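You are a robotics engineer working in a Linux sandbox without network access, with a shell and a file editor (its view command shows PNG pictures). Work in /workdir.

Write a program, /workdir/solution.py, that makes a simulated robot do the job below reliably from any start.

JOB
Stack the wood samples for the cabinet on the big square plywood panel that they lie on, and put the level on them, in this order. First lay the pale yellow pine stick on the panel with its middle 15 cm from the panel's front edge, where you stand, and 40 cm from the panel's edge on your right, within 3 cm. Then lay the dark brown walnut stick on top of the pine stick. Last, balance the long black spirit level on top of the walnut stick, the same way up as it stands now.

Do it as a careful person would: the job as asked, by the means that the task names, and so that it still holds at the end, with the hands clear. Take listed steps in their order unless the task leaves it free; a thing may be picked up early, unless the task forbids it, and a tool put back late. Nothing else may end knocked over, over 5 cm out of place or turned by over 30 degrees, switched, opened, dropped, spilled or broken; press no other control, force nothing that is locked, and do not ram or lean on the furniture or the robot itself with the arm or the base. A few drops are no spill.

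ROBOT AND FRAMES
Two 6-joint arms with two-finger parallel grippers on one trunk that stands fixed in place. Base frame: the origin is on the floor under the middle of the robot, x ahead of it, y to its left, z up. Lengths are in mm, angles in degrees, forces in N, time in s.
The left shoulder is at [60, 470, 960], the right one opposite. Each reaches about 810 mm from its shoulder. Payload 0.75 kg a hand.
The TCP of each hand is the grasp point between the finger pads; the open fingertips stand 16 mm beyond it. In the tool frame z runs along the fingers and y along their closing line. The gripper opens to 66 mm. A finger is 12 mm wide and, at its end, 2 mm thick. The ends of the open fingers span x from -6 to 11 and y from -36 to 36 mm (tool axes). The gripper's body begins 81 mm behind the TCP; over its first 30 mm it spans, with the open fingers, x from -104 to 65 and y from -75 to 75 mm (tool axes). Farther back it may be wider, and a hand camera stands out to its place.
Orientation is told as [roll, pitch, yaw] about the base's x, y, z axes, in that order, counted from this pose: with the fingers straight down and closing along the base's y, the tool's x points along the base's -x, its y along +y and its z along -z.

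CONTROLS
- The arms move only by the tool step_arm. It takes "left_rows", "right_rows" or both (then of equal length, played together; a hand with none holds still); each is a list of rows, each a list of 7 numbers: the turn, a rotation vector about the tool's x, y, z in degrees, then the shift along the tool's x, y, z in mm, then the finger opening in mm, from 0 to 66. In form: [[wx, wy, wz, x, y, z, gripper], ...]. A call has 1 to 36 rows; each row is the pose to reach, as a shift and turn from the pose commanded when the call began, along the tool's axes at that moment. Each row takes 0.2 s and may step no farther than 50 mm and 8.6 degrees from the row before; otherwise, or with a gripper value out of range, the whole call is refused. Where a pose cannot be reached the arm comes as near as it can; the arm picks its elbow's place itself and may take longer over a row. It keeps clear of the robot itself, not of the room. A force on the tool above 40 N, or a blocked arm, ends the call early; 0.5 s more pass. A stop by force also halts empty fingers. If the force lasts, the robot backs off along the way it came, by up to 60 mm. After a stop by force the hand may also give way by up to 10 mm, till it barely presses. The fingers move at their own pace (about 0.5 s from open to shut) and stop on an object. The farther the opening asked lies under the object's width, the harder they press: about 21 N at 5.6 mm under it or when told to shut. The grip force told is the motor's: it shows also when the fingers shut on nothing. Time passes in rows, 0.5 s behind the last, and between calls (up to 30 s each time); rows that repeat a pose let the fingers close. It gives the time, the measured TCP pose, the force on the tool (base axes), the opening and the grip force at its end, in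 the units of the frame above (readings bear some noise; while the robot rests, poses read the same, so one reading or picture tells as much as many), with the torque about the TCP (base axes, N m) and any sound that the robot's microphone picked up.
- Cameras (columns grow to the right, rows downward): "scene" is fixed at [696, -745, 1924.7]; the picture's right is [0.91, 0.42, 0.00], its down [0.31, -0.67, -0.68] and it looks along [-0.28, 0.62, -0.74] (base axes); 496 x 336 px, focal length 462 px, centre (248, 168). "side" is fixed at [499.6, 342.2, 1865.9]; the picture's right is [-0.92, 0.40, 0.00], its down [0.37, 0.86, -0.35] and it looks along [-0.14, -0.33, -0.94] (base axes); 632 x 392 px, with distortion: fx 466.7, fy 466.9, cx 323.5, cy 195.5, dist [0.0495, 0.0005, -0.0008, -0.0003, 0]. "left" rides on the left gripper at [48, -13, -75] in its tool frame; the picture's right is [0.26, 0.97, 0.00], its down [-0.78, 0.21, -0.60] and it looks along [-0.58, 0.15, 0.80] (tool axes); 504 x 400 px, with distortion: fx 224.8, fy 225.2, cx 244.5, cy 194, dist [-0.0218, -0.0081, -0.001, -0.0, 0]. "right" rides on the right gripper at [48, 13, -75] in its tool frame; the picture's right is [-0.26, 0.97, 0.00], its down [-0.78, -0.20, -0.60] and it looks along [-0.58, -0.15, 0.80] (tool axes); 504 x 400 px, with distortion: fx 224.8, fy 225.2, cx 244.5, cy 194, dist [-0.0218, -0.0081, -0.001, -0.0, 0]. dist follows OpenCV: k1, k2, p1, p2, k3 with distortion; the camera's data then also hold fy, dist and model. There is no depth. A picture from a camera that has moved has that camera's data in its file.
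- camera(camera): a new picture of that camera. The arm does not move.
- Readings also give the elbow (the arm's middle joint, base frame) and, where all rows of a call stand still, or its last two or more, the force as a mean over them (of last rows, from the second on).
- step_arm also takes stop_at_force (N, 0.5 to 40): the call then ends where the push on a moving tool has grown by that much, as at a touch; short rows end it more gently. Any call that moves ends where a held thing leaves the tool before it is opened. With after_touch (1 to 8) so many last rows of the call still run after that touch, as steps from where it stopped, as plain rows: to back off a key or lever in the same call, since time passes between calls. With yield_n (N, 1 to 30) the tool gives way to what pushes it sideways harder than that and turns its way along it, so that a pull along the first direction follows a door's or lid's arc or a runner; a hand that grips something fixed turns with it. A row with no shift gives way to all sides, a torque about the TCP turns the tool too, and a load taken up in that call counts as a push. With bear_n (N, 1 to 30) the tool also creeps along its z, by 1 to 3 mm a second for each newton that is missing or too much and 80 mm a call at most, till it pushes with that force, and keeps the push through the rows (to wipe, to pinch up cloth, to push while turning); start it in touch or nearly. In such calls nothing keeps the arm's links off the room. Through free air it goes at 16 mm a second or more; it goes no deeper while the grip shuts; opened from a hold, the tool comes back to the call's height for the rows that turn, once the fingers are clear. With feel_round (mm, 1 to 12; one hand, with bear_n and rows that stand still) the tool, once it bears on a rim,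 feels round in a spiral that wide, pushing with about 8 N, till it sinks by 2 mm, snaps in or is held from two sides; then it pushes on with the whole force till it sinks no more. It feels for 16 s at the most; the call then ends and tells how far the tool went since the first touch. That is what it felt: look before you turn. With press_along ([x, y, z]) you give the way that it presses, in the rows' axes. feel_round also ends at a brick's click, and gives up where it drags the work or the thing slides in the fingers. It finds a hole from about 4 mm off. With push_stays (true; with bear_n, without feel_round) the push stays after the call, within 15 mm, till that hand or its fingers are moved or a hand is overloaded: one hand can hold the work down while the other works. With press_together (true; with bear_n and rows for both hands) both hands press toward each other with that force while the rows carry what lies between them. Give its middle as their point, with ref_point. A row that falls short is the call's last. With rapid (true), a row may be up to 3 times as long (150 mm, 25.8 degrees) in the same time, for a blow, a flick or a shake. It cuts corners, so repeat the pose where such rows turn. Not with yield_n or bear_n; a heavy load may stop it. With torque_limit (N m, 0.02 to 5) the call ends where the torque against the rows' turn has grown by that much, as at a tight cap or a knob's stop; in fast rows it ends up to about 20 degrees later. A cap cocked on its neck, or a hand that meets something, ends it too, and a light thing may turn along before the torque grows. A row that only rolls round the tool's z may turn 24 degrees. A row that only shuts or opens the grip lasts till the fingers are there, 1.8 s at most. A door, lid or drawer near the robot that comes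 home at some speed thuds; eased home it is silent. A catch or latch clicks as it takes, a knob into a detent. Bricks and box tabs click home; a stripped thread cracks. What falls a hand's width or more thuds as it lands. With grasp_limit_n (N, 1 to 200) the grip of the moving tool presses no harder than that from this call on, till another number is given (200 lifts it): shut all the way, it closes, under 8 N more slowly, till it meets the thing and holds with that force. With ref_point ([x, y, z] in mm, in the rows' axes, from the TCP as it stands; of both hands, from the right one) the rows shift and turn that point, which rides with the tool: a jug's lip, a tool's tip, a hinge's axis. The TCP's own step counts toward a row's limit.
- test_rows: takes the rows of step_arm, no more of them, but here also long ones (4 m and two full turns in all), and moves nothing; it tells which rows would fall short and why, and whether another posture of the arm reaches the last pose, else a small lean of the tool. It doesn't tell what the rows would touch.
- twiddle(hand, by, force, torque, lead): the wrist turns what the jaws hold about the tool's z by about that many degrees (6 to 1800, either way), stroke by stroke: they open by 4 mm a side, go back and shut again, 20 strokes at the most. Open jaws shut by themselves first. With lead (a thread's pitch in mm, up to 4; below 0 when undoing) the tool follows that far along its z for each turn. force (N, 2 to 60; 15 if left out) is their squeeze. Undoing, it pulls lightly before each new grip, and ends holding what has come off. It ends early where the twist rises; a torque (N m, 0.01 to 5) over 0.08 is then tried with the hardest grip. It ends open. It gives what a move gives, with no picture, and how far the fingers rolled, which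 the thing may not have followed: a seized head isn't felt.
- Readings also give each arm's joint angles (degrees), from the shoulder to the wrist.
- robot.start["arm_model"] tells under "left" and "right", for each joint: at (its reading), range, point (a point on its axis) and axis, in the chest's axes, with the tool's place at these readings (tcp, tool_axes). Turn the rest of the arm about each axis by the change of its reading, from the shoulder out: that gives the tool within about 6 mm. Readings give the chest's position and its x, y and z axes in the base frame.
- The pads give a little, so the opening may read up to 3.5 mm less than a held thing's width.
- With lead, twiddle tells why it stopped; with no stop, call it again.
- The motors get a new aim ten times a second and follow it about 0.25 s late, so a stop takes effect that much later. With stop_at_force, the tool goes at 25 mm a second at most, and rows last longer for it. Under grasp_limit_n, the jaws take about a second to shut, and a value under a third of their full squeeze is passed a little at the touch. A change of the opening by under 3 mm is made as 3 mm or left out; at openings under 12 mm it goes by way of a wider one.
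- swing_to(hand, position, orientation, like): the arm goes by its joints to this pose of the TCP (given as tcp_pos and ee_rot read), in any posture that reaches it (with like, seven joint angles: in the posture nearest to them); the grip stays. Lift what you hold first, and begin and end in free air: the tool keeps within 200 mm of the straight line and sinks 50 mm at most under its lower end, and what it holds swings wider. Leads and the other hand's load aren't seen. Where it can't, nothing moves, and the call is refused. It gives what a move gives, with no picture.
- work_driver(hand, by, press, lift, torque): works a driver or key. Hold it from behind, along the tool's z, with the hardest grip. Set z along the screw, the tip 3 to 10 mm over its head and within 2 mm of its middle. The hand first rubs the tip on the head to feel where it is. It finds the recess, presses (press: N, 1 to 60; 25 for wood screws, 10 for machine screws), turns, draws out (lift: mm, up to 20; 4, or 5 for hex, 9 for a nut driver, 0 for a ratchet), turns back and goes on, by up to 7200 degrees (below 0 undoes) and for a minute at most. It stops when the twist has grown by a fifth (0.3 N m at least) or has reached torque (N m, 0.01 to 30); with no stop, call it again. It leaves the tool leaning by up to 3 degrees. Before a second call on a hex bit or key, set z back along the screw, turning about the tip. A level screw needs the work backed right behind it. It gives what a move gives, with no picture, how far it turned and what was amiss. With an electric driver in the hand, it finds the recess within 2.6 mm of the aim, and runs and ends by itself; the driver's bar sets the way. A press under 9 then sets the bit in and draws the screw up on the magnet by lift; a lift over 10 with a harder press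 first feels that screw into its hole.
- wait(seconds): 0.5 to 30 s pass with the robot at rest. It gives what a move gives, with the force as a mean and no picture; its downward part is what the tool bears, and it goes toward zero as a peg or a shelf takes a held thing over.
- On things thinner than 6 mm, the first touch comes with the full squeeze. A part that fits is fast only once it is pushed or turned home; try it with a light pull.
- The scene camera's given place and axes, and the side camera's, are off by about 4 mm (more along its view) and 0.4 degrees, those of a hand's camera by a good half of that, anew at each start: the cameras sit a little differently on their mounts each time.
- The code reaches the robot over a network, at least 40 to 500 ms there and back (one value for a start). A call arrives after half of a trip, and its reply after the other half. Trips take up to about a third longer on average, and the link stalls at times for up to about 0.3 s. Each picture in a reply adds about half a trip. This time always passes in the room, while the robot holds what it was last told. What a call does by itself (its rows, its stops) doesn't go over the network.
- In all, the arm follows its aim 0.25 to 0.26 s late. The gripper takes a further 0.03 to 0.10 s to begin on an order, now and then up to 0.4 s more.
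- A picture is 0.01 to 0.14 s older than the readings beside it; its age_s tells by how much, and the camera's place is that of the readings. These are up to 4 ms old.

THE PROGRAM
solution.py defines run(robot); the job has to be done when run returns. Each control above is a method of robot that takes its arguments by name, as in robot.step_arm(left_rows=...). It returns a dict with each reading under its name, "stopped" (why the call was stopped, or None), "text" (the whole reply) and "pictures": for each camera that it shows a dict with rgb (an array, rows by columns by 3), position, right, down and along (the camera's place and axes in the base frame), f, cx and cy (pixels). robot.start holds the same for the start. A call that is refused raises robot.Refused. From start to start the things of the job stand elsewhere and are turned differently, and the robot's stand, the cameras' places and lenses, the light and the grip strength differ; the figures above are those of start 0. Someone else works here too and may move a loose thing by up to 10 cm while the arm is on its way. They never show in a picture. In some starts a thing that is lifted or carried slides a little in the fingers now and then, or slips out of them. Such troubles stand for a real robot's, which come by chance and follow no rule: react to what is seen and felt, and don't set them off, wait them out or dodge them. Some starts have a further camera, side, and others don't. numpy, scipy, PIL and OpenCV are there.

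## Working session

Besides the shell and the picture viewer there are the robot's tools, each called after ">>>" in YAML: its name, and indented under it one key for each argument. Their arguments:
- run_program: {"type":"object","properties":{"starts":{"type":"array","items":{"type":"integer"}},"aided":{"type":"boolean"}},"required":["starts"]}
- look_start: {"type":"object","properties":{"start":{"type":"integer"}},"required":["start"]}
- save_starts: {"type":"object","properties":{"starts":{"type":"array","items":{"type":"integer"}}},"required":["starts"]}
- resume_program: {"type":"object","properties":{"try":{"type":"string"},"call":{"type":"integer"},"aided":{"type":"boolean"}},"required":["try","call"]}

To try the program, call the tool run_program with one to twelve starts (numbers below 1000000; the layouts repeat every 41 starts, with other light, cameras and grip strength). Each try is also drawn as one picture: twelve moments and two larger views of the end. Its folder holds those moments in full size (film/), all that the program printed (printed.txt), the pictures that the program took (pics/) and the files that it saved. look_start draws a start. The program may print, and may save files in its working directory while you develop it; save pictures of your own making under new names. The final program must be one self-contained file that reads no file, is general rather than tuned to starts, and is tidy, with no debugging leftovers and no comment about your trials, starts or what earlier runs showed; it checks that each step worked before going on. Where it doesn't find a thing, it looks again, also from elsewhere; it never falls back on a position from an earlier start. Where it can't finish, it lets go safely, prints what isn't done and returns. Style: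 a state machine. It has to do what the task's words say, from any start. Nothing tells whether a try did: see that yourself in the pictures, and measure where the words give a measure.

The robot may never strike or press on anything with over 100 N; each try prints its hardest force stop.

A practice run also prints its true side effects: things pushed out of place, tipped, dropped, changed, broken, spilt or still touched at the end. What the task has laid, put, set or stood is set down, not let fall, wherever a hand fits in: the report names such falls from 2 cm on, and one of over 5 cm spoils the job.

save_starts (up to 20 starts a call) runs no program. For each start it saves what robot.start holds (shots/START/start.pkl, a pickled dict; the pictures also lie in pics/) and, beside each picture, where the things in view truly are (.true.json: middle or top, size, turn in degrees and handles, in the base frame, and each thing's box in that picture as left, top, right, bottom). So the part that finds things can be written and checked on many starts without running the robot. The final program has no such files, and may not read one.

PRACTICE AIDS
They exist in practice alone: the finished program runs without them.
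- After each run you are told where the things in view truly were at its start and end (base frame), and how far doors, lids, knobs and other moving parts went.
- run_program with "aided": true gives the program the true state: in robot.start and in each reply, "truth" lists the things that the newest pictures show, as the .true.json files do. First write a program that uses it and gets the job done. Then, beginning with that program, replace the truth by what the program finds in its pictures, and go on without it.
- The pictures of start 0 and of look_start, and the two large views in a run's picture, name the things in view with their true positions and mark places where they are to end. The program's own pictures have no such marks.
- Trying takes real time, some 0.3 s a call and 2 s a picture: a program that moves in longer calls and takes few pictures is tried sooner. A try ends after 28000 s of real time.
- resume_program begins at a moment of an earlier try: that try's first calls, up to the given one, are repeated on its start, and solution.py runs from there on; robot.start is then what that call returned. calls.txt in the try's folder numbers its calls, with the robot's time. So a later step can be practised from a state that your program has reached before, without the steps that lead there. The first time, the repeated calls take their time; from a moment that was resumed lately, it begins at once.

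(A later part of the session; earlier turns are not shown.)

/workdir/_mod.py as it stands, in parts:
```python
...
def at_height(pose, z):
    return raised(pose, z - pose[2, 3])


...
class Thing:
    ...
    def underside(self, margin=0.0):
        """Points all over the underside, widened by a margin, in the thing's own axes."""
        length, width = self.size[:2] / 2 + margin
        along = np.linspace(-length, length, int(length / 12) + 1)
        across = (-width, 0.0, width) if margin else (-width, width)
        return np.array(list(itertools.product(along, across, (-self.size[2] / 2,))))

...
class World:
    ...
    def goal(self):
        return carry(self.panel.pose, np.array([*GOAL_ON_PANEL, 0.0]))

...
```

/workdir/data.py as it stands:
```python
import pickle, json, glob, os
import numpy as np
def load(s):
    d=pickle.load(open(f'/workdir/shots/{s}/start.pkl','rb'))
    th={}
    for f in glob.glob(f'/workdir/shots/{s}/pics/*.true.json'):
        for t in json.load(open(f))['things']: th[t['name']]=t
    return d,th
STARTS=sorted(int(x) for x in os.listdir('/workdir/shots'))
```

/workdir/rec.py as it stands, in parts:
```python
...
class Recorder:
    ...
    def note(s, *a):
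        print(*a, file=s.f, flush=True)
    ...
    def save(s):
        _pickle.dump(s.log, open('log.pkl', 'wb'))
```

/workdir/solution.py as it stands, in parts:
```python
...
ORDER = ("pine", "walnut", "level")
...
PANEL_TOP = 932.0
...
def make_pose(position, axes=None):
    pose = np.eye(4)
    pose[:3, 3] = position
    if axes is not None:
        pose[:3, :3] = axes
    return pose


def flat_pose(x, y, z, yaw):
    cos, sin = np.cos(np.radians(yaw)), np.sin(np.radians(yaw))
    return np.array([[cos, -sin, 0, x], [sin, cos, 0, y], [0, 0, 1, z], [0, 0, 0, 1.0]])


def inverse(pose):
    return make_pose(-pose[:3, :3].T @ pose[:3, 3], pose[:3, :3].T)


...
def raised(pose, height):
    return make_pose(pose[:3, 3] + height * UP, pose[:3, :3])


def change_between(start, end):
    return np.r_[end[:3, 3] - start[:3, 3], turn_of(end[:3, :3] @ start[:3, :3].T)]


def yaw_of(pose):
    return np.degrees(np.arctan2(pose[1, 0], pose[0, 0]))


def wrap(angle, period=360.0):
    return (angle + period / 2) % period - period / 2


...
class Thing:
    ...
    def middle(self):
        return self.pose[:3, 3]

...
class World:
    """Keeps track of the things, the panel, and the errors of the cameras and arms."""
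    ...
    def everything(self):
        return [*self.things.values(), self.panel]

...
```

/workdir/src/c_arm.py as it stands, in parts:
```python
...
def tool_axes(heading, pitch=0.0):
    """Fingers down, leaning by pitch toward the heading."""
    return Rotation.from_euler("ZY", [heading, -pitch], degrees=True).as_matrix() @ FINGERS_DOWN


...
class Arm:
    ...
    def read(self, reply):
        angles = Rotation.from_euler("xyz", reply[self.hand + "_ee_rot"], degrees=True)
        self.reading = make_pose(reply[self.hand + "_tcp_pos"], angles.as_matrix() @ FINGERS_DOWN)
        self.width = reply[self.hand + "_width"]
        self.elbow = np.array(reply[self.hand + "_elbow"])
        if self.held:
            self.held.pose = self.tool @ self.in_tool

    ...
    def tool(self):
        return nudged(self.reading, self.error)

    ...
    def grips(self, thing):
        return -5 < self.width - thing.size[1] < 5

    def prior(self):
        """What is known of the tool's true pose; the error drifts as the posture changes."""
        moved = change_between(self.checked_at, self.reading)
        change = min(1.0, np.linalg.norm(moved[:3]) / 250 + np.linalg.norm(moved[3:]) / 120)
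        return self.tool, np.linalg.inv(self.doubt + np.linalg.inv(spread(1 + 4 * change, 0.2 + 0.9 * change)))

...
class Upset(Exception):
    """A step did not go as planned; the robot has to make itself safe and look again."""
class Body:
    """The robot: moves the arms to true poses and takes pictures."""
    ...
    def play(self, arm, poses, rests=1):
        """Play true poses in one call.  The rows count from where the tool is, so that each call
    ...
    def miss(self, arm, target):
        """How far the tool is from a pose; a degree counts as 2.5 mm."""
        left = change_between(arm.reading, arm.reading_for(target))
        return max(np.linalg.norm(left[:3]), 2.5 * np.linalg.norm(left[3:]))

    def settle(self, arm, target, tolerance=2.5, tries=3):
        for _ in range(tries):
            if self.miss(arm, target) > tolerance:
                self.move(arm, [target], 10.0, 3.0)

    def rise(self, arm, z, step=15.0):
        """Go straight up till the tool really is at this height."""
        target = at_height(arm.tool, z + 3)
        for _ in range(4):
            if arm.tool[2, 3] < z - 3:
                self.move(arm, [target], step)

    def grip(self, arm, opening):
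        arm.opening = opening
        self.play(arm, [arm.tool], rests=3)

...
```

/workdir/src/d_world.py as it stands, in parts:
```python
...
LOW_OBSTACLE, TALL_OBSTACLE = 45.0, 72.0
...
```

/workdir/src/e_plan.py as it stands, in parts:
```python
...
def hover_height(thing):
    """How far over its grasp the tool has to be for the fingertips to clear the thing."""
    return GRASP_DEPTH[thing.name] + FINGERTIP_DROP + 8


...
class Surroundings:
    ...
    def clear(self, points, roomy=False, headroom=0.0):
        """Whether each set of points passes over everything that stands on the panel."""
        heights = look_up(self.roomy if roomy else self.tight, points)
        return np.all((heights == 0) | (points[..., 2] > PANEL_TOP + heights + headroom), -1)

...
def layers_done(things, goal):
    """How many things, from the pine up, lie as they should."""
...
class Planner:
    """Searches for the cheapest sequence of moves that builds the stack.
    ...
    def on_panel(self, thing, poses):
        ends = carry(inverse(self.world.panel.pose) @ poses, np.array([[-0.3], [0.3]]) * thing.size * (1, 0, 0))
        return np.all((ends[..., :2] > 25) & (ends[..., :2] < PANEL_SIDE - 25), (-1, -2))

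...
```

```bash
cd /workdir && cat src/e_plan.py rec.py t8.py t7.py dev.py
```

```text
# ---------------------------------------------------------------- planning

GRASP_DEPTH = {"pine": 13.0, "walnut": 5.0, "level": 13.0}  # of the grasp point, under the thing's top
FINGERTIP_DROP = 19.0  # of the fingertips' lowest corner, under the grasp point
ROLLS = np.array([0.0, -14.0, 14.0, -28.0, 28.0, -41.0, 41.0])  # a rolled grasp reaches farther; only for dragging
LIFT_COST, DRAG_COST = 1.0, 0.9
GOAL_TOLERANCE = 15.0
SPOTS = flat_pose(*np.meshgrid(np.arange(290, 700, 35), np.arange(-850, 700, 50), 0.0, np.arange(0, 360, 15),
                               indexing="ij")).reshape(-1, 2, 12, 4, 4)


def hover_height(thing):
    """How far over its grasp the tool has to be for the fingertips to clear the thing."""
    return GRASP_DEPTH[thing.name] + FINGERTIP_DROP + 8


def rolled(roll):
    return make_pose(np.zeros(3), turn([roll, 0, 0]))


class Holds:
    """The ways to hold a thing: with which arm, how far from its middle, and how pitched."""

    def __init__(self, thing, arms):
        end = thing.size[0] / 2 - 30
        ways = [(shift, pitch, True) for shift in (0, -18, 18, -36) for pitch in (0, 12, 24, 34)]
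        ways += [(shift, pitch, False) for shift in (-end, -0.5 * end - 15) for pitch in (0, 18, 34)]
        table = list(itertools.product(arms.values(), ways))
        height = thing.size[2] / 2 - GRASP_DEPTH[thing.name]
        self.hover = make_pose(UP * hover_height(thing))
        self.arms = [arm for arm, _ in table]
        self.tools = np.array([make_pose((shift, 0, height), tool_axes(0, pitch)) for _, (shift, pitch, _) in table])
        self.lift_costs = np.array([LIFT_COST + abs(shift) / 200 + (pitch / 60) ** 2 if lifts else np.inf
                                    for _, (shift, pitch, lifts) in table])
        self.drag_costs = np.array([DRAG_COST + (pitch / 70) ** 2 for _, (_, pitch, _) in table])
        self.spots = SPOTS.copy()
        self.spots[..., 2, 3] = PANEL_TOP + thing.size[2] / 2
        self.spot_costs = self.reach_costs(self.spots, 12.0)

    def reach_costs(self, poses, margin=0.0):
        """What reaching each hold costs with the thing at each pose; holds come last."""
        slack = np.stack([arm.slack(poses @ (self.hover @ tool)) for arm, tool in zip(self.arms, self.tools)], -1)
        return np.where(slack > margin, 0.3 * ramp(slack, 50, 0) ** 2, np.inf)


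@dataclass(eq=False)
class Move:
    """Take a thing from where it is to a target pose."""
    thing: Thing
    arm: Arm
    hold: np.ndarray  # the tool's pose in the thing's axes
    roll: float
    target: np.ndarray
    dragged: bool
    cost: float
    support: str = None  # the name of the thing that it is to lie on
    opening: float = FULL_OPENING
    release_opening: float = FULL_OPENING
    travel_z: float = 0.0  # of the tool

    def grasp(self, pose, above=0.0):
        return pose @ rolled(self.roll) @ raised(self.hold, above)


class Surroundings:
    """What a thing and the hand that moves it must keep clear of."""

    def __init__(self, fixed, others):
        self.tight, self.roomy = (np.maximum(heights, footprints(others, margin)) for margin, heights in fixed)

    def clear(self, points, roomy=False, headroom=0.0):
        """Whether each set of points passes over everything that stands on the panel."""
        heights = look_up(self.roomy if roomy else self.tight, points)
        return np.all((heights == 0) | (points[..., 2] > PANEL_TOP + heights + headroom), -1)

    def opening_for(self, thing, tool):
        """How wide the fingers may open round the thing here, and what a tight place costs."""
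        for room, roomy, cost in ((30, True, 0.0), (30, False, 0.2), (18, False, 0.6)):
            opening = min(FULL_OPENING, thing.size[1] + room)
            if self.clear(carry(tool, gripper_points(opening)), roomy):
                return opening, cost
        return FULL_OPENING, np.inf


def layers_done(things, goal):
    """How many things, from the pine up, lie as they should."""
    pine, walnut, level = (things[name] for name in ORDER)
    checks = [np.linalg.norm(pine.middle[:2] - goal[:2]) < GOAL_TOLERANCE and pine.top < PANEL_TOP + 55]
    for upper, lower in ((walnut, pine), (level, walnut)):
        along, across, _ = upper.offset_on(lower)
        checks.append(upper.lies_on(lower) and abs(along) < 30 and abs(across) < 0.3 * lower.size[1])
    return (checks + [False]).index(False)


class Planner:
    """Searches for the cheapest sequence of moves that builds the stack.

    The stack may have any heading.  Things that are in the way, or that no hand can take straight to
    the stack, are first lifted or dragged to another spot.
    """

    def __init__(self, world):
        self.world = world
        self.arms = world.body.arms
        self.holds = {}
        self.fixed = self.values = self.sizes = None

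    def prepare(self):
        heights = self.world.obstacles.copy()
        for arm in self.arms.values():
            heights[np.linalg.norm(GRID - arm.shoulder[:2], axis=-1) < 100] = 500
        discs = {3.0: 3, 12.0: 7}
        self.fixed = [(margin, cv2.dilate(heights, cv2.getStructuringElement(cv2.MORPH_ELLIPSE, (cells, cells))))
                      for margin, cells in discs.items()]
        self.values = {}

    def holds_of(self, thing):
        key = (thing.name, *thing.size)
        if key not in self.holds:
            self.holds[key] = Holds(thing, self.arms)
        return self.holds[key]

    def surroundings(self, things, *left_out):
        return Surroundings(self.fixed, [thing for name, thing in things.items() if name not in left_out])

    def stack(self, things, done, yaw):
        """All things as they are to lie in the end."""
        stack = {name: things[name] for name in ORDER[:done]}
        below = things[ORDER[done - 1]] if done else None
        for name in ORDER[done:]:
            place = (*below.middle[:2], below.top) if below else self.world.goal
            below = stack[name] = things[name].at(raised(flat_pose(*place, yaw), things[name].size[2] / 2))
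        return stack

    def on_panel(self, thing, poses):
        ends = carry(inverse(self.world.panel.pose) @ poses, np.array([[-0.3], [0.3]]) * thing.size * (1, 0, 0))
        return np.all((ends[..., :2] > 25) & (ends[..., :2] < PANEL_SIDE - 25), (-1, -2))

    def onward_costs(self, thing, target):
        """What it costs at least to finish with a thing: once it is in each hold, and from each spot."""
        key = (thing.name, *np.round(target[:3, 3]), round(yaw_of(target)))
        if key not in self.values:
            holds = self.holds_of(thing)
            reach = holds.spot_costs + np.where(self.on_panel(thing, holds.spots), 0, np.inf)[..., None]
            direct = holds.lift_costs + holds.reach_costs(np.array([target, target @ END_FOR_END])).min(0)
            held = direct
            for _ in range(3):
                spot = (reach + held).min((1, 3))
                via = (reach + spot[:, None, :, None]).min((0, 1, 2)) + holds.drag_costs
                held = np.minimum(direct, via)
            self.values[key] = direct, via, spot
        return self.values[key]

    def source_costs(self, thing):
        """What each hold costs where the thing lies: by end, roll and hold."""
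        poses = np.array([[thing.pose @ end @ rolled(roll) for roll in ROLLS] for end in (np.eye(4), END_FOR_END)])
        return self.holds_of(thing).reach_costs(poses) + (np.abs(ROLLS)[:, None] / 32) ** 2

    def estimates(self, things, done, yaw):
        """For each thing still to be stacked, a guess at its cost as it lies, and if it is moved first."""
        stack = self.stack(things, done, yaw)
        guesses = {}
        for index, name in list(enumerate(ORDER))[done:]:
            direct, via, _ = self.onward_costs(things[name], stack[name].pose)
            source = self.source_costs(things[name])
            site = footprints([stack[other] for other in ORDER[done:index]], 10)
            in_way = look_up(site, carry(things[name].pose, things[name].underside())).any()
            moved = (source + via).min()
            guesses[name] = (moved if in_way else min(moved, (source[:, 0] + direct).min()), moved)
        return guesses

    def complete(self, move, around, at_target):
        """Check a move against what is in the way, and fill in its openings, height and cost."""
        thing, arm = move.thing, move.arm
        start, end = move.grasp(thing.pose), move.target @ move.hold
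        move.opening, tight_start = around.opening_for(thing, start)
        move.release_opening, tight_end = at_target.opening_for(thing, end)
        move.cost += tight_start + tight_end
        if not np.isfinite(move.cost):
            return False
        if move.dragged:
            tools = arm.between(start, end, 10, 2)
            fits = (arm.slack(tools).min() > 0 and around.clear(carry(tools, gripper_points(thing.size[1]))).all()
                    and around.clear(carry(tools @ inverse(move.hold), thing.underside())).all())
            move.travel_z = start[2, 3]
            return fits
        body = np.vstack([carry(inverse(move.hold), thing.underside()), gripper_points(thing.size[1])])
        for rise in np.arange(0, 90, 15):
            move.travel_z = max(start[2, 3], end[2, 3]) + 26 + rise
            up, over = at_height(start, move.travel_z), at_height(end, move.travel_z)
            across = arm.pulled_in(arm.between(up, over, 20, 3))
            ends = arm.pulled_in(np.vstack([arm.between(start, up, 10, 3), arm.between(end, over, 10, 3)]))
            if (arm.slack(across).min() > -1 and around.clear(carry(across, body), True, 22).all()
                    and around.clear(carry(ends, body)).all()):
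                move.cost += rise / 300
                return True
        return False

    def travel_cost(self, start, ends):
        turned = np.abs(wrap(yaw_of(ends) - yaw_of(start)))
        return np.linalg.norm(ends[..., :2, 3] - start[..., :2, 3], axis=-1) / 2500 + turned / 500

    def stacking(self, things, done, yaw):
        """The best move that lays the next thing on the stack, as a list of one or none."""
        name = ORDER[done]
        thing, target = things[name], self.stack(things, done, yaw)[name].pose
        around, at_target = self.surroundings(things, name), self.surroundings(things, name, *ORDER[:done])
        if not at_target.clear(carry(target, thing.underside()), True, 12):
            return []
        holds = self.holds_of(thing)
        starts, ends = (np.array([pose, pose @ END_FOR_END]) for pose in (thing.pose, target))
        costs = (holds.reach_costs(starts)[:, None] + holds.reach_costs(ends) + holds.lift_costs
                 + self.travel_cost(starts[:, None], ends)[..., None])
        found = []
        for first, last, hold in zip(*np.unravel_index(np.argsort(costs, None), costs.shape)):
            if costs[first, last, hold] >= min([move.cost for move in found] + [np.inf]):
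                break
            move = Move(thing.at(starts[first]), holds.arms[hold], holds.tools[hold], 0.0, ends[last], False,
                        costs[first, last, hold], ORDER[done - 1] if done else None)
            if self.complete(move, around, at_target):
                found.append(move)
        return sorted(found, key=lambda move: move.cost)[:1]

    def shifting(self, things, done, yaw, name):
        """A few good moves that take a thing to another spot on the panel."""
        thing, holds, stack = things[name], self.holds_of(things[name]), self.stack(things, done, yaw)
        around = self.surroundings(things, name)
        site = [stack[other] for other in ORDER[done:ORDER.index(name)]]
        kept_free = Surroundings(self.fixed, [other for other in things.values() if other is not thing] + site)
        spots = holds.spots[:, 0]
        onward = self.onward_costs(thing, stack[name].pose)[2].copy()
        near = np.isfinite(onward)
        onward[near] += (np.where(kept_free.clear(carry(spots[near], thing.underside(10)), True), 0, np.inf)
                         + 0.3 * ~kept_free.clear(carry(spots[near], thing.underside(32)), True)
                         + 0.8 * ~look_up(self.world.in_sight, carry(spots[near], thing.underside())).all(-1))
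        usable = np.broadcast_to(np.isfinite(onward)[:, None], holds.spots.shape[:3])
        spots, reach = holds.spots[usable], holds.spot_costs[usable]
        onward = np.broadcast_to(onward[:, None], usable.shape)[usable]
        starts = np.array([thing.pose, thing.pose @ END_FOR_END])
        source = self.source_costs(thing)
        for index in zip(*np.nonzero(np.isfinite(source))):
            tool = starts[index[0]] @ rolled(ROLLS[index[1]]) @ holds.tools[index[2]]
            source[index] += np.where(np.isfinite(around.opening_for(thing, tool)[1]), 0, np.inf)
        moves = []
        for dragged in (True, False) if thing.corners()[:, 2].min() < PANEL_TOP + 5 else (False,):
            first = source.min(1) + holds.drag_costs if dragged else source[:, 0] + holds.lift_costs
            costs = first[:, None] + reach + self.travel_cost(starts[:, None], spots)[..., None]
            best = costs.argmin(2)
            totals = costs.min(2) + onward
            ends, places = np.unravel_index(np.argsort(totals, None)[:np.isfinite(totals).sum()], totals.shape)
            if dragged:
                smooth = self.slides(thing, starts[ends], spots[places], holds.tools[best[ends, places], 0, 3], around)
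                ends, places = ends[smooth], places[smooth]
            found = []
            for end, place in list(zip(ends, places))[:150]:
                if len(found) < 2 and all(self.travel_cost(move.target, spots[place]) > 0.08 for move in found):
                    hold = best[end, place]
                    roll = ROLLS[source[end, :, hold].argmin()] if dragged else 0.0
                    move = Move(thing.at(starts[end]), holds.arms[hold], holds.tools[hold], roll, spots[place],
                                dragged, costs[end, place, hold])
                    if self.complete(move, around, around):
                        found.append(move)
            moves += found
        return moves

    def slides(self, thing, starts, ends, shifts, around):
        """Which drags, each gripped at its shift from the middle, keep well clear and on the panel."""
        swing = wrap(yaw_of(ends) - yaw_of(starts))
        grips = [poses[:, :3, 3] + shifts[:, None] * poses[:, :3, 0] for poses in (starts, ends)]
        good = np.abs(swing) < 95
        for share in np.linspace(0.08, 0.92, 11):
            poses = flat_pose(*(grips[0] + share * (grips[1] - grips[0]))[good].T,
                              yaw_of(starts[good]) + share * swing[good])
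            poses[:, :3, 3] -= shifts[good, None] * poses[:, :3, 0]
            good[good] = around.clear(carry(poses, thing.underside(6 * min(1.0, 3 * share))), True) & self.on_panel(thing, poses)
        return good

    def plan(self, patience=400):
        """The moves that finish the job, or None."""
        self.prepare()
        things = dict(self.world.things)
        done = layers_done(things, self.world.goal)
        queue, serial = [], itertools.count()

        def offer(things, done, yaw, moves):
            spent = sum(move.cost for move in moves)
            guesses = self.estimates(things, done, yaw)
            ahead = sum(as_it_lies for as_it_lies, _ in guesses.values())
            options = [(ahead, None)] + [(ahead + moved - as_it_lies + 0.01, name)
                                         for name, (as_it_lies, moved) in guesses.items()]
            for guess, name in options:
                if np.isfinite(guess):
                    heapq.heappush(queue, (spent + 1.3 * guess, next(serial), things, done, yaw, moves, name))

        for layers in range(1, done + 1):
            offer(things, layers, yaw_of(things[ORDER[layers - 1]].pose), [])
        for yaw in range(0, 180, 10):
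            offer(things, 0, yaw, [])
        for _ in range(patience):
            if not queue:
                break
            *_, things, done, yaw, moves, name = heapq.heappop(queue)
            if done == len(ORDER):
                return moves
            thing = things[name or ORDER[done]]
            if any(other.lies_on(thing) for other in things.values()):
                continue
            for move in self.shifting(things, done, yaw, name) if name else self.stacking(things, done, yaw):
                offer(things | {thing.name: thing.at(move.target)}, done + (name is None), yaw, moves + [move])
        return None


import pickle as _pickle
np.set_printoptions(precision=1, suppress=True, linewidth=220, floatmode='fixed')
class Recorder:
    def __init__(s, robot):
        s.r = robot; s.start = robot.start; s.Refused = robot.Refused; s.log = [('start', {}, robot.start)]; s.f = open('trace.txt', 'w'); s.truth = None; s.known = {}
    def note(s, *a):
        print(*a, file=s.f, flush=True)
    def __getattr__(s, name):
        def call(**k):
            r = getattr(s.r, name)(**k); s.log.append((name, k, r))
            if 'truth' in r:
                s.known.update({t['name']: t for t in r['truth']}); s.truth = list(s.known.values())
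            if name == 'step_arm':
                h = 'left' if 'left_rows' in k else 'right'; rows = k[h + '_rows']
                s.note(f"   #{len(s.log)-1} t{r['time_s']:.0f} {h[0]} n{len(rows)} g{rows[-1][6]:.0f}", r[h + '_tcp_pos'], r[h + '_ee_rot'], 'F', r[h + '_ft_force'], 'w', r[h + '_width'], r[h + '_grasp_force'], r['stopped'] or '', [v for kk, v in r.items() if 'reach' in kk] or '', [v for kk, v in r.items() if 'sound' in kk or 'hear' in kk] or '')
            return r
        return call
    def save(s):
        _pickle.dump(s.log, open('log.pkl', 'wb'))
import sys,time
from t7 import *
def describe(m):
    return '%s %s %s s%d p%d r%d o%d/%d ->(%d,%d,%d) z%d c%.1f'%(m.thing.name[0],m.arm.hand[0].upper(),'drag' if m.dragged else 'lift',m.hold[0,3],round(np.degrees(np.arccos(-m.hold[2,2]))),m.roll,m.opening,m.release_opening,*m.target[:2,3],yaw_of(m.target),m.travel_z-(m.grasp(m.thing.pose))[2,3],m.cost)
def picture(w,moves,s):
    im=np.dstack([w.in_sight*60,footprints(w.things.values(),0)*3,w.obstacles*3.5]).astype(np.uint8)
    for i,m in enumerate(moves or []):
        c=(m.thing.at(m.target).corners()[:,:2]-GRID[0,0])/CELL
        cv2.polylines(im,[cv2.convexHull(c[:,::-1].round().astype(np.int32))],True,(255,255,0) if m.dragged else (255,255,255),1)
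        p=(np.array([m.grasp(m.thing.pose)[:2,3],(m.target@m.hold)[:2,3]])-GRID[0,0])/CELL
        cv2.arrowedLine(im,tuple(p[0,::-1].astype(int)),tuple(p[1,::-1].astype(int)),(0,200,255),1)
    im=im[::-1,::-1][:,70:450].copy(); cv2.putText(im,str(s),(5,215),0,0.6,(255,255,255)); return im
if __name__=='__main__':
    cams=sys.argv[1].split(','); ims=[]; holds={}
    for s in ([int(x) for x in sys.argv[2].split(',')] if len(sys.argv)>2 else STARTS):
        w,th=world_of(s,cams)
        if len(w.things)<3: print(s,'lost'); continue
        t0=time.time(); P=Planner(w); P.holds=holds; moves=P.plan()
        print(s,'%.1fs'%(time.time()-t0),' | '.join(describe(m) for m in moves) if moves else None,flush=True)
        ims.append(picture(w,moves,s))
    tile(ims,5,'v/a.png')
import sys,time
from dev import *
np.set_printoptions(precision=1,suppress=True,linewidth=200)
class Fake:
    def __init__(s,d,cams): s.start=dict(d); s.start['pictures']={k:v for k,v in d['pictures'].items() if k in cams or k in HANDS}
    def camera(s,camera): return s.start
def world_of(s,cams):
    d,th=load(s); b=Body(Fake(d,cams)); w=World(b); w.survey(); return w,th
if __name__=='__main__':
    cams=sys.argv[1].split(','); ims=[]
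    for s in STARTS:
        t0=time.time(); w,th=world_of(s,cams); T=truth_things(th)
        g=carry(T['panel'].pose,np.array([150,400,0.])); 
        print(s,'%.1fs'%(time.time()-t0),'corner',w.corner_seen,'goal',(w.goal-g)[:2],{n:((t.middle-T[n].middle)[:2].round().tolist(),round(float(wrap(yaw_of(t.pose)-yaw_of(T[n].pose),180)),1)) for n,t in w.things.items() if n in T},'LOST' if len(w.things)<3 else '')
        im=np.dstack([w.in_sight*70,footprints(w.things.values(),0)*4,w.obstacles*3.5]).astype(np.uint8)[::-1,::-1].copy()
        P=T['panel'].pose@make_pose([762.5-564,762.5-9,0]); c=(P[:2,3]-GRID[0,0])/CELL
        cv2.rectangle(im,(int(474-c[1]-9),int(224-c[0]-4)),(int(474-c[1]+9),int(224-c[0]+4)),(255,255,255),1)
        cv2.putText(im,str(s),(5,215),0,0.6,(255,255,255)); ims.append(im[:,50:430])
    tile(ims,5,'v/a.png')
import glob
_src=''.join(open(f).read() for f in sorted(glob.glob('/workdir/src/[a-y]_*.py')))
open('/workdir/_mod.py','w').write(_src)
from _mod import *
from data import *
NAMES={'pine':'pine offcut','walnut':'walnut offcut','level':'spirit level'}
def truth_things(th):
    out={}
    for n,k in NAMES.items():
        if k in th:
            t=th[k]; out[n]=Thing(n,np.array(SIZES[n]),flat_pose(t['centre'][0],t['centre'][1],t['centre'][2],t['yaw']+(90 if n=='pine' else 0)))
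    t=th['square plywood panel']; P=flat_pose(*t['centre'][:2],932,0.573)@make_pose([-762.5,-762.5,0]); out['panel']=Thing('panel',np.zeros(3),P)
    return out
def draw(view,things,scale=2,cls=False):
    im=view.rgb[...,::-1].copy(); im=255*(im/255)**0.7
    if cls: im=255*np.dstack([view.classes['level']*0.7+view.classes['panel']*0.2,view.classes['pine']+view.classes['panel']*0.2+view.classes['vial'],view.classes['walnut']+view.classes['pine']+view.classes['panel']*0.2]).clip(0,1)
    im[...,1]+=40*(1-view.clear)
    im=cv2.resize(im.clip(0,255).astype(np.uint8),None,fx=scale,fy=scale,interpolation=cv2.INTER_LINEAR)
    for t in [p for t in things for p in parts(t)]:
        pts,px,n,_=outline(view,t,things)
        if not len(px): continue
        o,w=find_edges(view,t.name,px,n,3)
        for p,oo,ww in zip(px,o,w):
            cv2.circle(im,tuple(np.round((p+0.5)*scale-0.5).astype(int)),1,(0,255,0) if ww>0.3 and abs(oo)<1.6 else (0,0,255),-1)
    return im
def tile(ims,n,path):
    h=max(i.shape[0] for i in ims); w=max(i.shape[1] for i in ims)
    ims=[cv2.copyMakeBorder(i,0,h-i.shape[0],0,w-i.shape[1],cv2.BORDER_CONSTANT) for i in ims]
    while len(ims)%n: ims.append(np.zeros_like(ims[0]))
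    cv2.imwrite(path,np.vstack([np.hstack(ims[i:i+n]) for i in range(0,len(ims),n)]))
```

```bash
cd /workdir && cat exp2.py | head -150; cat data.py; ls runs; ls runs/008*; cat runs/008*/calls.txt | head -20
```

```text
def run(robot):
    robot=Recorder(robot); note=robot.note
    try: exp(robot,note)
    except Upset as e: note('UPSET',e)
    finally: robot.save()

def exp(robot,note):
    b=Body(robot); w=World(b)
    L,R=b.arms['left'],b.arms['right']
    def park(a): b.move(a,[make_pose([200,600 if a is L else -600,1150],tool_axes(0))],40,8)
    park(L); park(R)
    w.survey()
    def tr(name):
        robot.camera(camera='scene'); x=[x for x in robot.truth if name in x['name']][0]; note('     TRUTH',name,x['centre'],x['yaw'],x['tilt']); return x
    def sync(name):
        x=tr(name); w.things[name].pose=flat_pose(*x['centre'],x['yaw']+(90 if name=='pine' else 0))
    def look(arm):
        a=w.look(arm,False); note('LOOK err',arm.error,'sd',np.sqrt(arm.doubt.diagonal()),w.things['level'].middle)
    def grasp_pose(t,arm,s,pitch,depth,roll=0):
        h=yaw_of(t.pose)
        if np.sin(np.radians(h))<0: h+=180
        return flat_pose(*t.middle,h)@make_pose([0,0,0],turn([roll,0,0]))@make_pose([s,0,t.size[2]/2-depth],tool_axes(0,pitch))
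    def pick(name,arm,s,pitch,depth,roll=0):
        t=w.things[name]; note('PICK',name,s,pitch,roll,'slack',arm.slack(grasp_pose(t,arm,s,pitch,depth,roll)))
        arm.opening=54
        g=lambda d=0:grasp_pose(t,arm,s,pitch,depth-d,roll)
        b.move(arm,[raised(g(70),40),g(70)],40,8); look(arm)
        b.move(arm,[g(45)],15); b.settle(arm,g(45)); look(arm)
        b.move(arm,[g(12)],10); b.move(arm,[g()],5); b.settle(arm,g()); note('  left',change_between(arm.tool,g())); tr(name)
        b.grip(arm,0,5); tr(name); robot.camera(camera=arm.hand)
    def release(arm,name,up=55):
        b.grip(arm,54,4); tr(name); b.move(arm,[raised(arm.tool,up)],15); sync(name)
    def shift(arm,name,d,yaw=0,n=1,roll=0):
        note('SHIFT',d,yaw,roll); T=arm.tool; ax=-T[:3,0]*[1,1,0]; ax=np.cross(T[:3,1],UP); ax/=np.linalg.norm(ax)
        for i in range(1,n+1):
            b.move(arm,[nudged(T,np.r_[d,roll*ax+yaw*UP]*i/n)],10,3); tr(name)
    x=w.things['level'].middle[0]
    if x>680:
        pick('level',R,-200,0,10,-41)
        shift(R,'level',[-50,0,0],-4,2,roll=15)
        shift(R,'level',[-70,-20,0],-8,2,roll=26)
        shift(R,'level',[0,-100,0],0,2)
        release(R,'level')
    else:
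        pick('level',R,-205,30,12,-16)
        shift(R,'level',[-10,-100,0],0,2,roll=16)
        shift(R,'level',[-40,0,0],0,2)
        shift(R,'level',[0,0,0],10,2)
        shift(R,'level',[0,-120,0],0,2)
        release(R,'level')
        pick('level',R,-40,25,14); shift(R,'level',[-5,0,60]); shift(R,'level',[0,0,0],-12);shift(R,'level',[0,0,0],12); shift(R,'level',[0,0,-65]); release(R,'level',40)
import pickle, json, glob, os
import numpy as np
def load(s):
    d=pickle.load(open(f'/workdir/shots/{s}/start.pkl','rb'))
    th={}
    for f in glob.glob(f'/workdir/shots/{s}/pics/*.true.json'):
        for t in json.load(open(f))['things']: th[t['name']]=t
    return d,th
STARTS=sorted(int(x) for x in os.listdir('/workdir/shots'))
003_start0
004_start0
004_start22
004_start9
005_start9
006_start28
007_start28
008_start23
008_start28
runs/008_start23:
calls.txt
film
film.png
log.pkl
pics
printed.txt
solution.py
trace.txt

runs/008_start28:
calls.txt
film
film.png
log.pkl
pics
printed.txt
solution.py
trace.txt
1 3.6 s step_arm
2 6.9 s step_arm
3 7.3 s camera
4 8.0 s camera
5 15.6 s step_arm
6 16.1 s camera
7 19.1 s step_arm
8 20.2 s step_arm
9 20.7 s camera
10 23.3 s step_arm
11 24.9 s step_arm
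12 25.4 s camera
13 28.0 s step_arm
14 28.4 s camera
15 29.1 s camera
16 31.1 s step_arm
17 31.6 s camera
18 33.5 s step_arm
19 34.0 s camera
20 36.3 s step_arm
```

View /workdir/v/a.png

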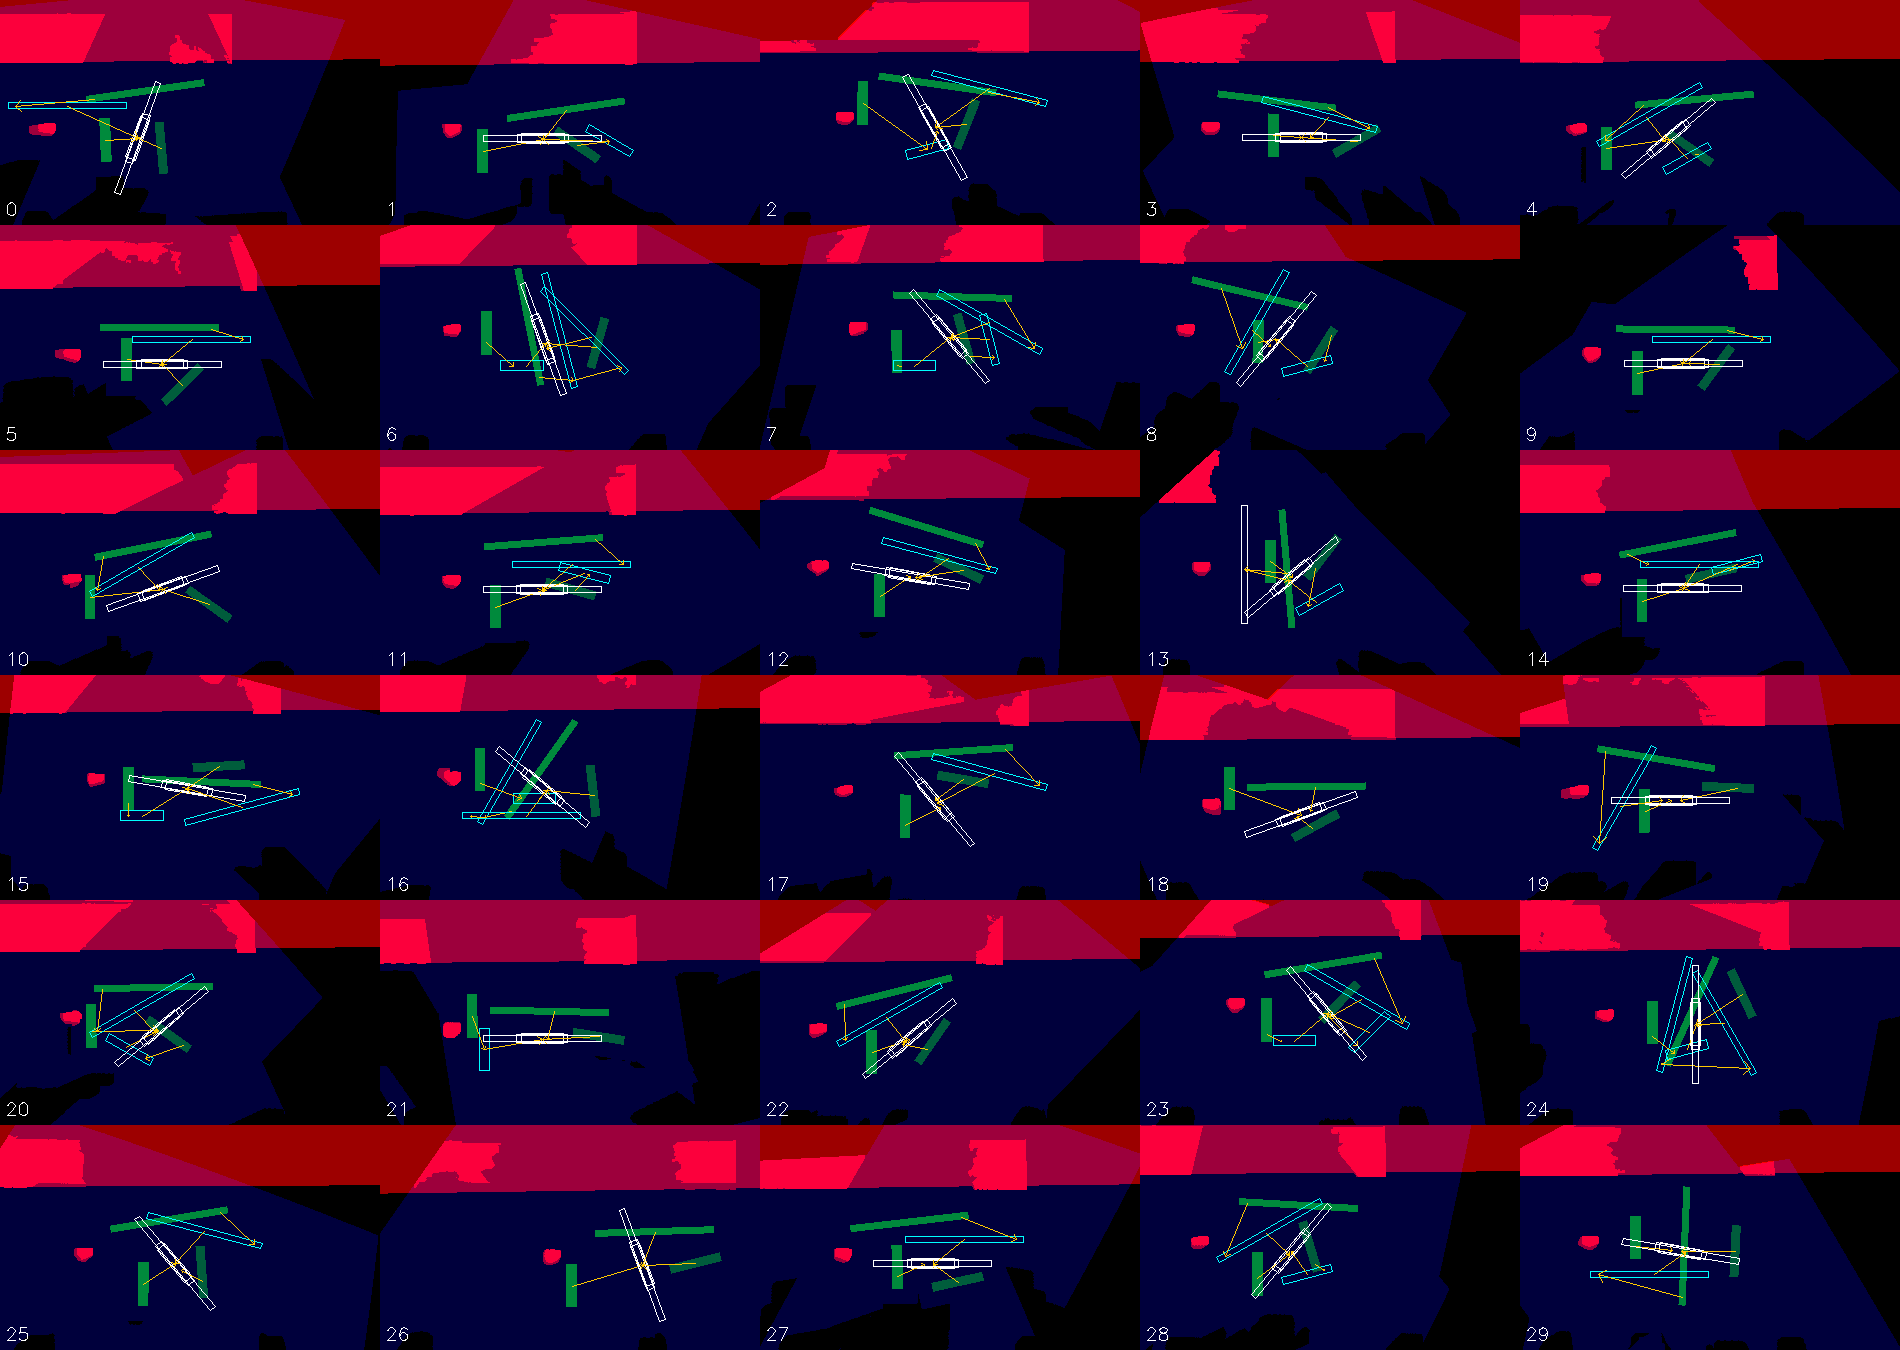

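View /workdir/start0/pics/000_scene.png

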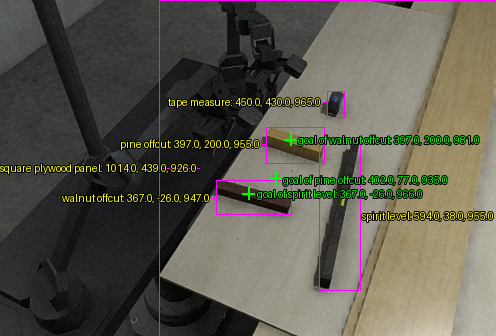

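```bash
cd /workdir && python - <<'EOF'
import re
p='src/e_plan.py'; s=open(p).read()
s=s.replace("""            good[good] = around.clear(carry(poses, thing.underside(6 * min(1.0, 3 * share))), True) & self.on_panel(thing, poses)
""","""            swept = carry(poses, thing.underside(6 * min(1.0, 3 * share)))
            good[good] = around.clear(swept, True) & self.on_panel(thing, poses)
""")
s=s.replace("""            options = [(ahead, None)] + [(ahead + moved - as_it_lies + 0.01, name)
                                         for name, (as_it_lies, moved) in guesses.items()]
            for guess, name in options:
                if np.isfinite(guess):
                    heapq.heappush(queue, (spent + 1.3 * guess, next(serial), things, done, yaw, moves, name))
""","""            if np.isfinite(ahead):
                extras = {name: moved - as_it_lies + 0.01 for name, (as_it_lies, moved) in guesses.items()}
                for name, extra in ({None: 0.0} | extras).items():
                    if np.isfinite(extra):
                        rank = spent + 1.3 * (ahead + extra)
                        heapq.heappush(queue, (rank, next(serial), things, done, yaw, moves, name))
""")
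open(p,'w').write(s)
EOF
cat > src/f_job.py <<'EOF'


# ---------------------------------------------------------------- the job

MAX_MOVES, MAX_UPSETS = 30, 12
LOOK_HEIGHT = 75.0  # of the tool over its grasp, for the first look
HOVER_GAP = 16.0  # between a held thing and its place, while it is lined up
LOOKOUTS = (("right", 260, 450, 25), ("left", 300, 400, 35), ("right", 350, 300, 50), ("right", 230, 520, -15),
            ("left", 260, 470, 0))  # hand, x, y outward, heading inward
STEPS = ("the pine stick does not lie at its place on the panel", "the walnut stick does not lie on the pine stick",
         "the level does not rest on the walnut stick")


class State(Enum):
    SURVEY = auto()
    SEARCH = auto()
    PLAN = auto()
    APPROACH = auto()
    GRASP = auto()
    DRAG = auto()
    CARRY = auto()
    LINE_UP = auto()
    SET_DOWN = auto()
    RELEASE = auto()
    RECOVER = auto()
    GIVE_UP = auto()
    END = auto()


class Job:
    """The state machine.  Each state has a method of its name, which returns the next state."""

    def __init__(self, robot):
        self.body = Body(robot)
        self.world = World(self.body)
        self.planner = Planner(self.world)
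        self.move = None
        self.moves = self.upsets = self.searches = 0
        self.trouble = None

    def run(self):
        state = State.SURVEY
        while state is not State.END:
            state = self.step(state)

    def step(self, state):
        try:
            return getattr(self, state.name.lower())()
        except Upset as upset:
            self.trouble = str(upset)
            self.upsets += 1
            return State.RECOVER if self.upsets <= MAX_UPSETS else State.GIVE_UP

    # Helpers

    @property
    def arm(self):
        return self.move.arm

    @property
    def clear_height(self):
        """A height of the tool at which the fingers pass over everything."""
        return max([PANEL_TOP + TALL_OBSTACLE] + [thing.top for thing in self.world.things.values()]) + 60

    def park(self, arm):
        if self.body.miss(arm, arm.parked) > 40:
            self.body.rise(arm, self.clear_height)
            self.body.move(arm, [arm.parked], 40, 8)

    def look(self, fixed=True):
        moved = self.world.look(self.arm, fixed)
        if moved:
            raise Upset(f"not where it was: {', '.join(moved)}")

    def check_grip(self):
        if not self.arm.grips(self.move.thing):
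            raise Upset(f"the {self.move.thing.name} is not in the fingers")

    def target(self):
        """Where the held thing is to lie, going by where its support has last been seen."""
        move = self.move
        if not move.support:
            return move.target
        support = self.world.things[move.support]
        yaw = yaw_of(move.target) + wrap(yaw_of(support.pose) - yaw_of(move.target), 180)
        return flat_pose(*support.middle[:2], support.top + move.thing.size[2] / 2, yaw)

    def tool_over_target(self, gap):
        return raised(self.target() @ inverse(self.arm.in_tool), gap)

    def off_target(self):
        """The held thing's shift and turn from its target, in the target's axes."""
        return change_between(np.eye(4), inverse(self.target()) @ self.move.thing.pose)

    # States

    def survey(self):
        for arm in self.body.arms.values():
            self.park(arm)
        self.world.survey()
        return State.PLAN if self.world.complete else State.SEARCH

    def search(self):
        """Look over the panel with a hand camera, from another place each time."""
        if self.searches >= 2 * len(LOOKOUTS):
            return State.GIVE_UP
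        hand, x, y, heading = LOOKOUTS[self.searches % len(LOOKOUTS)]
        self.searches += 1
        self.trouble = "not all of the things and the panel's corner could be found"
        arm = self.body.arms[hand]
        lookout = make_pose((x, y * arm.outward, PANEL_TOP + 310), tool_axes(-heading * arm.outward))
        self.body.move(arm, [lookout], 40, 8)
        self.world.survey(arm)
        self.park(arm)
        return State.PLAN if self.world.complete else State.SEARCH

    def plan(self):
        if layers_done(self.world.things, self.world.goal) == len(ORDER):
            return State.END
        if self.moves >= MAX_MOVES:
            self.trouble = "the stack did not come about in many moves"
            return State.GIVE_UP
        moves = self.planner.plan()
        if not moves:
            raise Upset("no way was found to bring the things to the stack")
        self.move = moves[0]
        self.moves += 1
        self.searches = 0
        self.world.things[self.move.thing.name] = self.move.thing
        return State.APPROACH

    def approach(self):
        move, arm, thing = self.move, self.arm, self.move.thing
        arm.opening = move.opening
        high = move.grasp(thing.pose, LOOK_HEIGHT)
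        self.body.move(arm, [at_height(high, max(self.clear_height, high[2, 3]) + 15), high], 40, 8)
        self.look()
        hover = move.grasp(thing.pose, hover_height(thing))
        self.body.move(arm, [hover], 15)
        self.body.settle(arm, hover, 4.0)
        self.look(fixed=False)
        self.body.settle(arm, move.grasp(thing.pose, hover_height(thing)), 4.0)
        return State.GRASP

    def grasp(self):
        move, arm, thing = self.move, self.arm, self.move.thing
        grasp = move.grasp(thing.pose)
        self.body.move(arm, [move.grasp(thing.pose, 12)], 10)
        self.body.move(arm, [grasp], 5)
        self.body.settle(arm, grasp)
        if self.body.miss(arm, grasp) > 10:
            raise Upset(f"the fingers did not get round the {thing.name}")
        self.body.grip(arm, 0.0)
        self.check_grip()
        arm.take_up(thing)
        return State.DRAG if move.dragged else State.CARRY

    def drag(self):
        end = self.move.target @ self.move.hold
        self.body.move(self.arm, [end], 10, 2, rows=5)
        self.check_grip()
        return State.SET_DOWN

    def carry(self):
        move, arm = self.move, self.arm
        self.body.rise(arm, move.travel_z)
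        self.check_grip()
        self.look()
        self.body.move(arm, [at_height(self.tool_over_target(0), move.travel_z)], 20, 3, rows=5)
        self.check_grip()
        return State.LINE_UP

    def line_up(self):
        tolerance = 3.0 if self.move.support else 6.0
        for attempt in range(5):
            self.look(fixed=attempt == 0)
            along, across, gap, *angles = self.off_target()
            if (abs(across) < tolerance and abs(along) < 8 and gap < HOVER_GAP + 6
                    and np.linalg.norm(angles) < tolerance):
                return State.SET_DOWN
            self.body.settle(self.arm, self.tool_over_target(HOVER_GAP), tries=5)
            self.check_grip()
        if abs(self.off_target()[1]) > 2.5 * tolerance:
            raise Upset(f"the {self.move.thing.name} could not be lined up with its place")
        return State.SET_DOWN

    def set_down(self):
        """Lower the thing in short steps till the arm no longer follows them."""
        arm, lag = self.arm, 0.0
        for _ in range(40):
            gap, height = self.off_target()[2], arm.tool[2, 3]
            if (gap < 6 and lag >= 7) or lag >= 26:
                return State.RELEASE
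            if gap < -16:
                break
            pose = self.tool_over_target(gap) if gap > 7 else arm.tool
            self.body.play(arm, [raised(pose, -4.0)], rests=2)
            self.check_grip()
            sunk = height - arm.tool[2, 3]
            lag = 0.0 if sunk > 2.5 else lag + 4.0 - sunk
        raise Upset(f"the {self.move.thing.name} did not come to rest on its place")

    def release(self):
        move, arm, thing = self.move, self.arm, self.move.thing
        arm.held = None
        thing.pose = flat_pose(*thing.middle[:2], self.target()[2, 3], yaw_of(thing.pose))
        self.body.grip(arm, move.release_opening)
        self.body.rise(arm, arm.tool[2, 3] + hover_height(thing), 8.0)
        return State.SURVEY

    def recover(self):
        """Put a thing that is still held back where it was, and take the hands away."""
        if self.move:
            move, arm = self.move, self.arm
            if arm.held and arm.grips(arm.held) and move.support is not False:
                pass
            arm.held = None
            self.body.grip(arm, move.opening)
        return State.SURVEY

    def give_up(self):
        done = layers_done(self.world.things, self.world.goal) if self.world.complete else 0
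        print(f"Not done: {'; '.join(STEPS[done:])}. Last trouble: {self.trouble}.")
        return State.END


def run(robot):
    Job(robot).run()
EOF
python - <<'EOF'
p='/workdir/src/c_arm.py'; s=open(p).read()
s=s.replace("""    def prior(self):
""","""    def take_up(self, thing):
        \"\"\"The fingers have shut on a thing, which has squared it up between their pads.\"\"\"
        in_tool = inverse(self.tool) @ thing.pose
        across = in_tool[:3, 1]
        square = Rotation.align_vectors([(0, np.sign(across[1]), 0)], [across])[0].as_matrix()
        grasp_point = carry(inverse(in_tool), np.zeros(3)) * (1, 0, 1)
        self.in_tool = make_pose(np.zeros(3), square @ in_tool[:3, :3]) @ make_pose(-grasp_point)
        self.held = thing
        thing.pose = self.tool @ self.in_tool

    def prior(self):
""")
open(p,'w').write(s)
EOF
cat > devrun.py <<'EOF'


def _describe(m):
    return '%s %s %s s%d p%d r%d o%d/%d (%d,%d,%d)->(%d,%d,%d) z%d c%.1f'%(m.thing.name,m.arm.hand[0].upper(),'drag' if m.dragged else 'lift',m.hold[0,3],round(np.degrees(np.arccos(-m.hold[2,2]))),m.roll,m.opening,m.release_opening,*m.thing.middle[:2],yaw_of(m.thing.pose),*m.target[:2,3],yaw_of(m.target),m.travel_z-(m.grasp(m.thing.pose))[2,3],m.cost)
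def _things(w):
    return ' '.join('%s(%.0f,%.0f,%.0f|%.1f)'%(n[0],*t.middle,yaw_of(t.pose)) for n,t in w.things.items())
def _truth(robot):
    if not robot.truth: return ''
    return ' TRUTH '+' '.join('%s(%.0f,%.0f,%.0f|%.1f t%.1f)'%(x['name'].split()[-1][0] if 'level' in x['name'] else x['name'][0],*x['centre'],x['yaw']+(90 if 'pine' in x['name'] else 0),x.get('tilt',0)) for x in robot.truth if any(k in x['name'] for k in ('pine','walnut','level')))
def run(robot):
    import time, traceback
    robot=Recorder(robot); note=robot.note
    if NO_SIDE: robot.start=dict(robot.start); robot.start['pictures']={k:v for k,v in robot.start['pictures'].items() if k!='side'}
    job=Job(robot); w=job.world; snaps=[]
    note('cameras',job.body.fixed_cameras)
    def wrap_method(obj,name,after):
        f=getattr(obj,name)
        def g(*a,**k):
            t0=time.process_time(); n0=len(robot.log)
            if name in ('look','survey'): snaps.append((name,n0,[getattr(x,'hand',x) for x in a],k,_snapshot(w)))
            r=f(*a,**k); after(r,time.process_time()-t0,*a); return r
        setattr(obj,name,g)
    def after_look(r,dt,arm,*a):
        note(f' LOOK[{len(snaps)-1}] {dt:.1f}s',r,'err',arm.error,'sd',np.sqrt(arm.doubt.diagonal()),_things(w),_truth(robot))
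        if arm.held: note('      off',job.off_target(),'in hand',change_between(job.move.hold,inverse(arm.in_tool)))
    wrap_method(w,'look',after_look)
    wrap_method(w,'survey',lambda r,dt,*a: note(f' SURVEY[{len(snaps)-1}] {dt:.1f}s corner',w.corner_seen,'goal',w.goal[:2],_things(w),_truth(robot)))
    wrap_method(job.planner,'plan',lambda r,dt: note(f' PLAN {dt:.1f}s\n    '+'\n    '.join(_describe(m) for m in r or [])))
    step=job.step
    def traced(state):
        n=job.upsets; extra=''
        if job.move and job.arm.held: extra=job.off_target()
        note(state.name,extra); r=step(state)
        if job.upsets>n: note('UPSET',job.trouble)
        return r
    job.step=traced
    try: job.run()
    except Exception: note('CRASH',traceback.format_exc()); print('CRASH')
    finally:
        note('END moves',job.moves,'upsets',job.upsets); robot.save(); _pickle.dump(snaps,open('snaps.pkl','wb'))
def _snapshot(w):
    return dict(things={n:(t.size.copy(),t.pose.copy()) for n,t in w.things.items()},panel=None if w.panel is None else w.panel.pose.copy(),corner_seen=w.corner_seen,mounts=dict(w.mounts),
        arms={h:{k:(v.name if isinstance(v,Thing) else v) for k,v in vars(a).items()} for h,a in w.body.arms.items()})
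EOF
cat > build.sh <<'EOF'
#!/bin/bash
# usage: build.sh dev|noside|final
cd /workdir
case $1 in
 final) cat src/[a-y]_*.py > solution.py;;
 noside) (cat src/[a-y]_*.py rec.py; echo "NO_SIDE=True"; cat devrun.py) > solution.py;;
 *) (cat src/[a-y]_*.py rec.py; echo "NO_SIDE=False"; cat devrun.py) > solution.py;;
esac
python -c "import solution"
EOF
chmod +x build.sh; ./build.sh dev
```

```text
(no output)
```

>>> run_program:
  starts: [26]
  aided: true

```text
start 26: the program ran to its end; ended at 212 s after 163 calls; force stops 0; side effects: none; picture: runs/009_start26/film.png
truly, at the start (base frame, mm): pine offcut middle [322.0, -146.0, 955.0], turned -90.0 degrees; square plywood panel middle [1014.0, -61.0, 926.0], turned -89.0 degrees; walnut offcut middle [411.0, -642.0, 947.0], turned -76.0 degrees; spirit level middle [538.0, -479.0, 955.0], turned -88.0 degrees; tape measure middle [450.0, -70.0, 965.0], turned -90.0 degrees
truly, at the end (base frame, mm): pine offcut middle [404.0, -432.0, 955.0], turned -70.0 degrees; square plywood panel middle [1014.0, -61.0, 926.0], turned -89.0 degrees; walnut offcut middle [400.0, -429.0, 993.0], turned 22.0 degrees; spirit level middle [384.0, -429.0, 1031.0], turned -157.0 degrees
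Not done: the pine stick does not lie at its place on the panel; the walnut stick does not lie on the pine stick; the level does not rest on the walnut stick. Last trouble: not all of the things and the panel's corner could be found.
```

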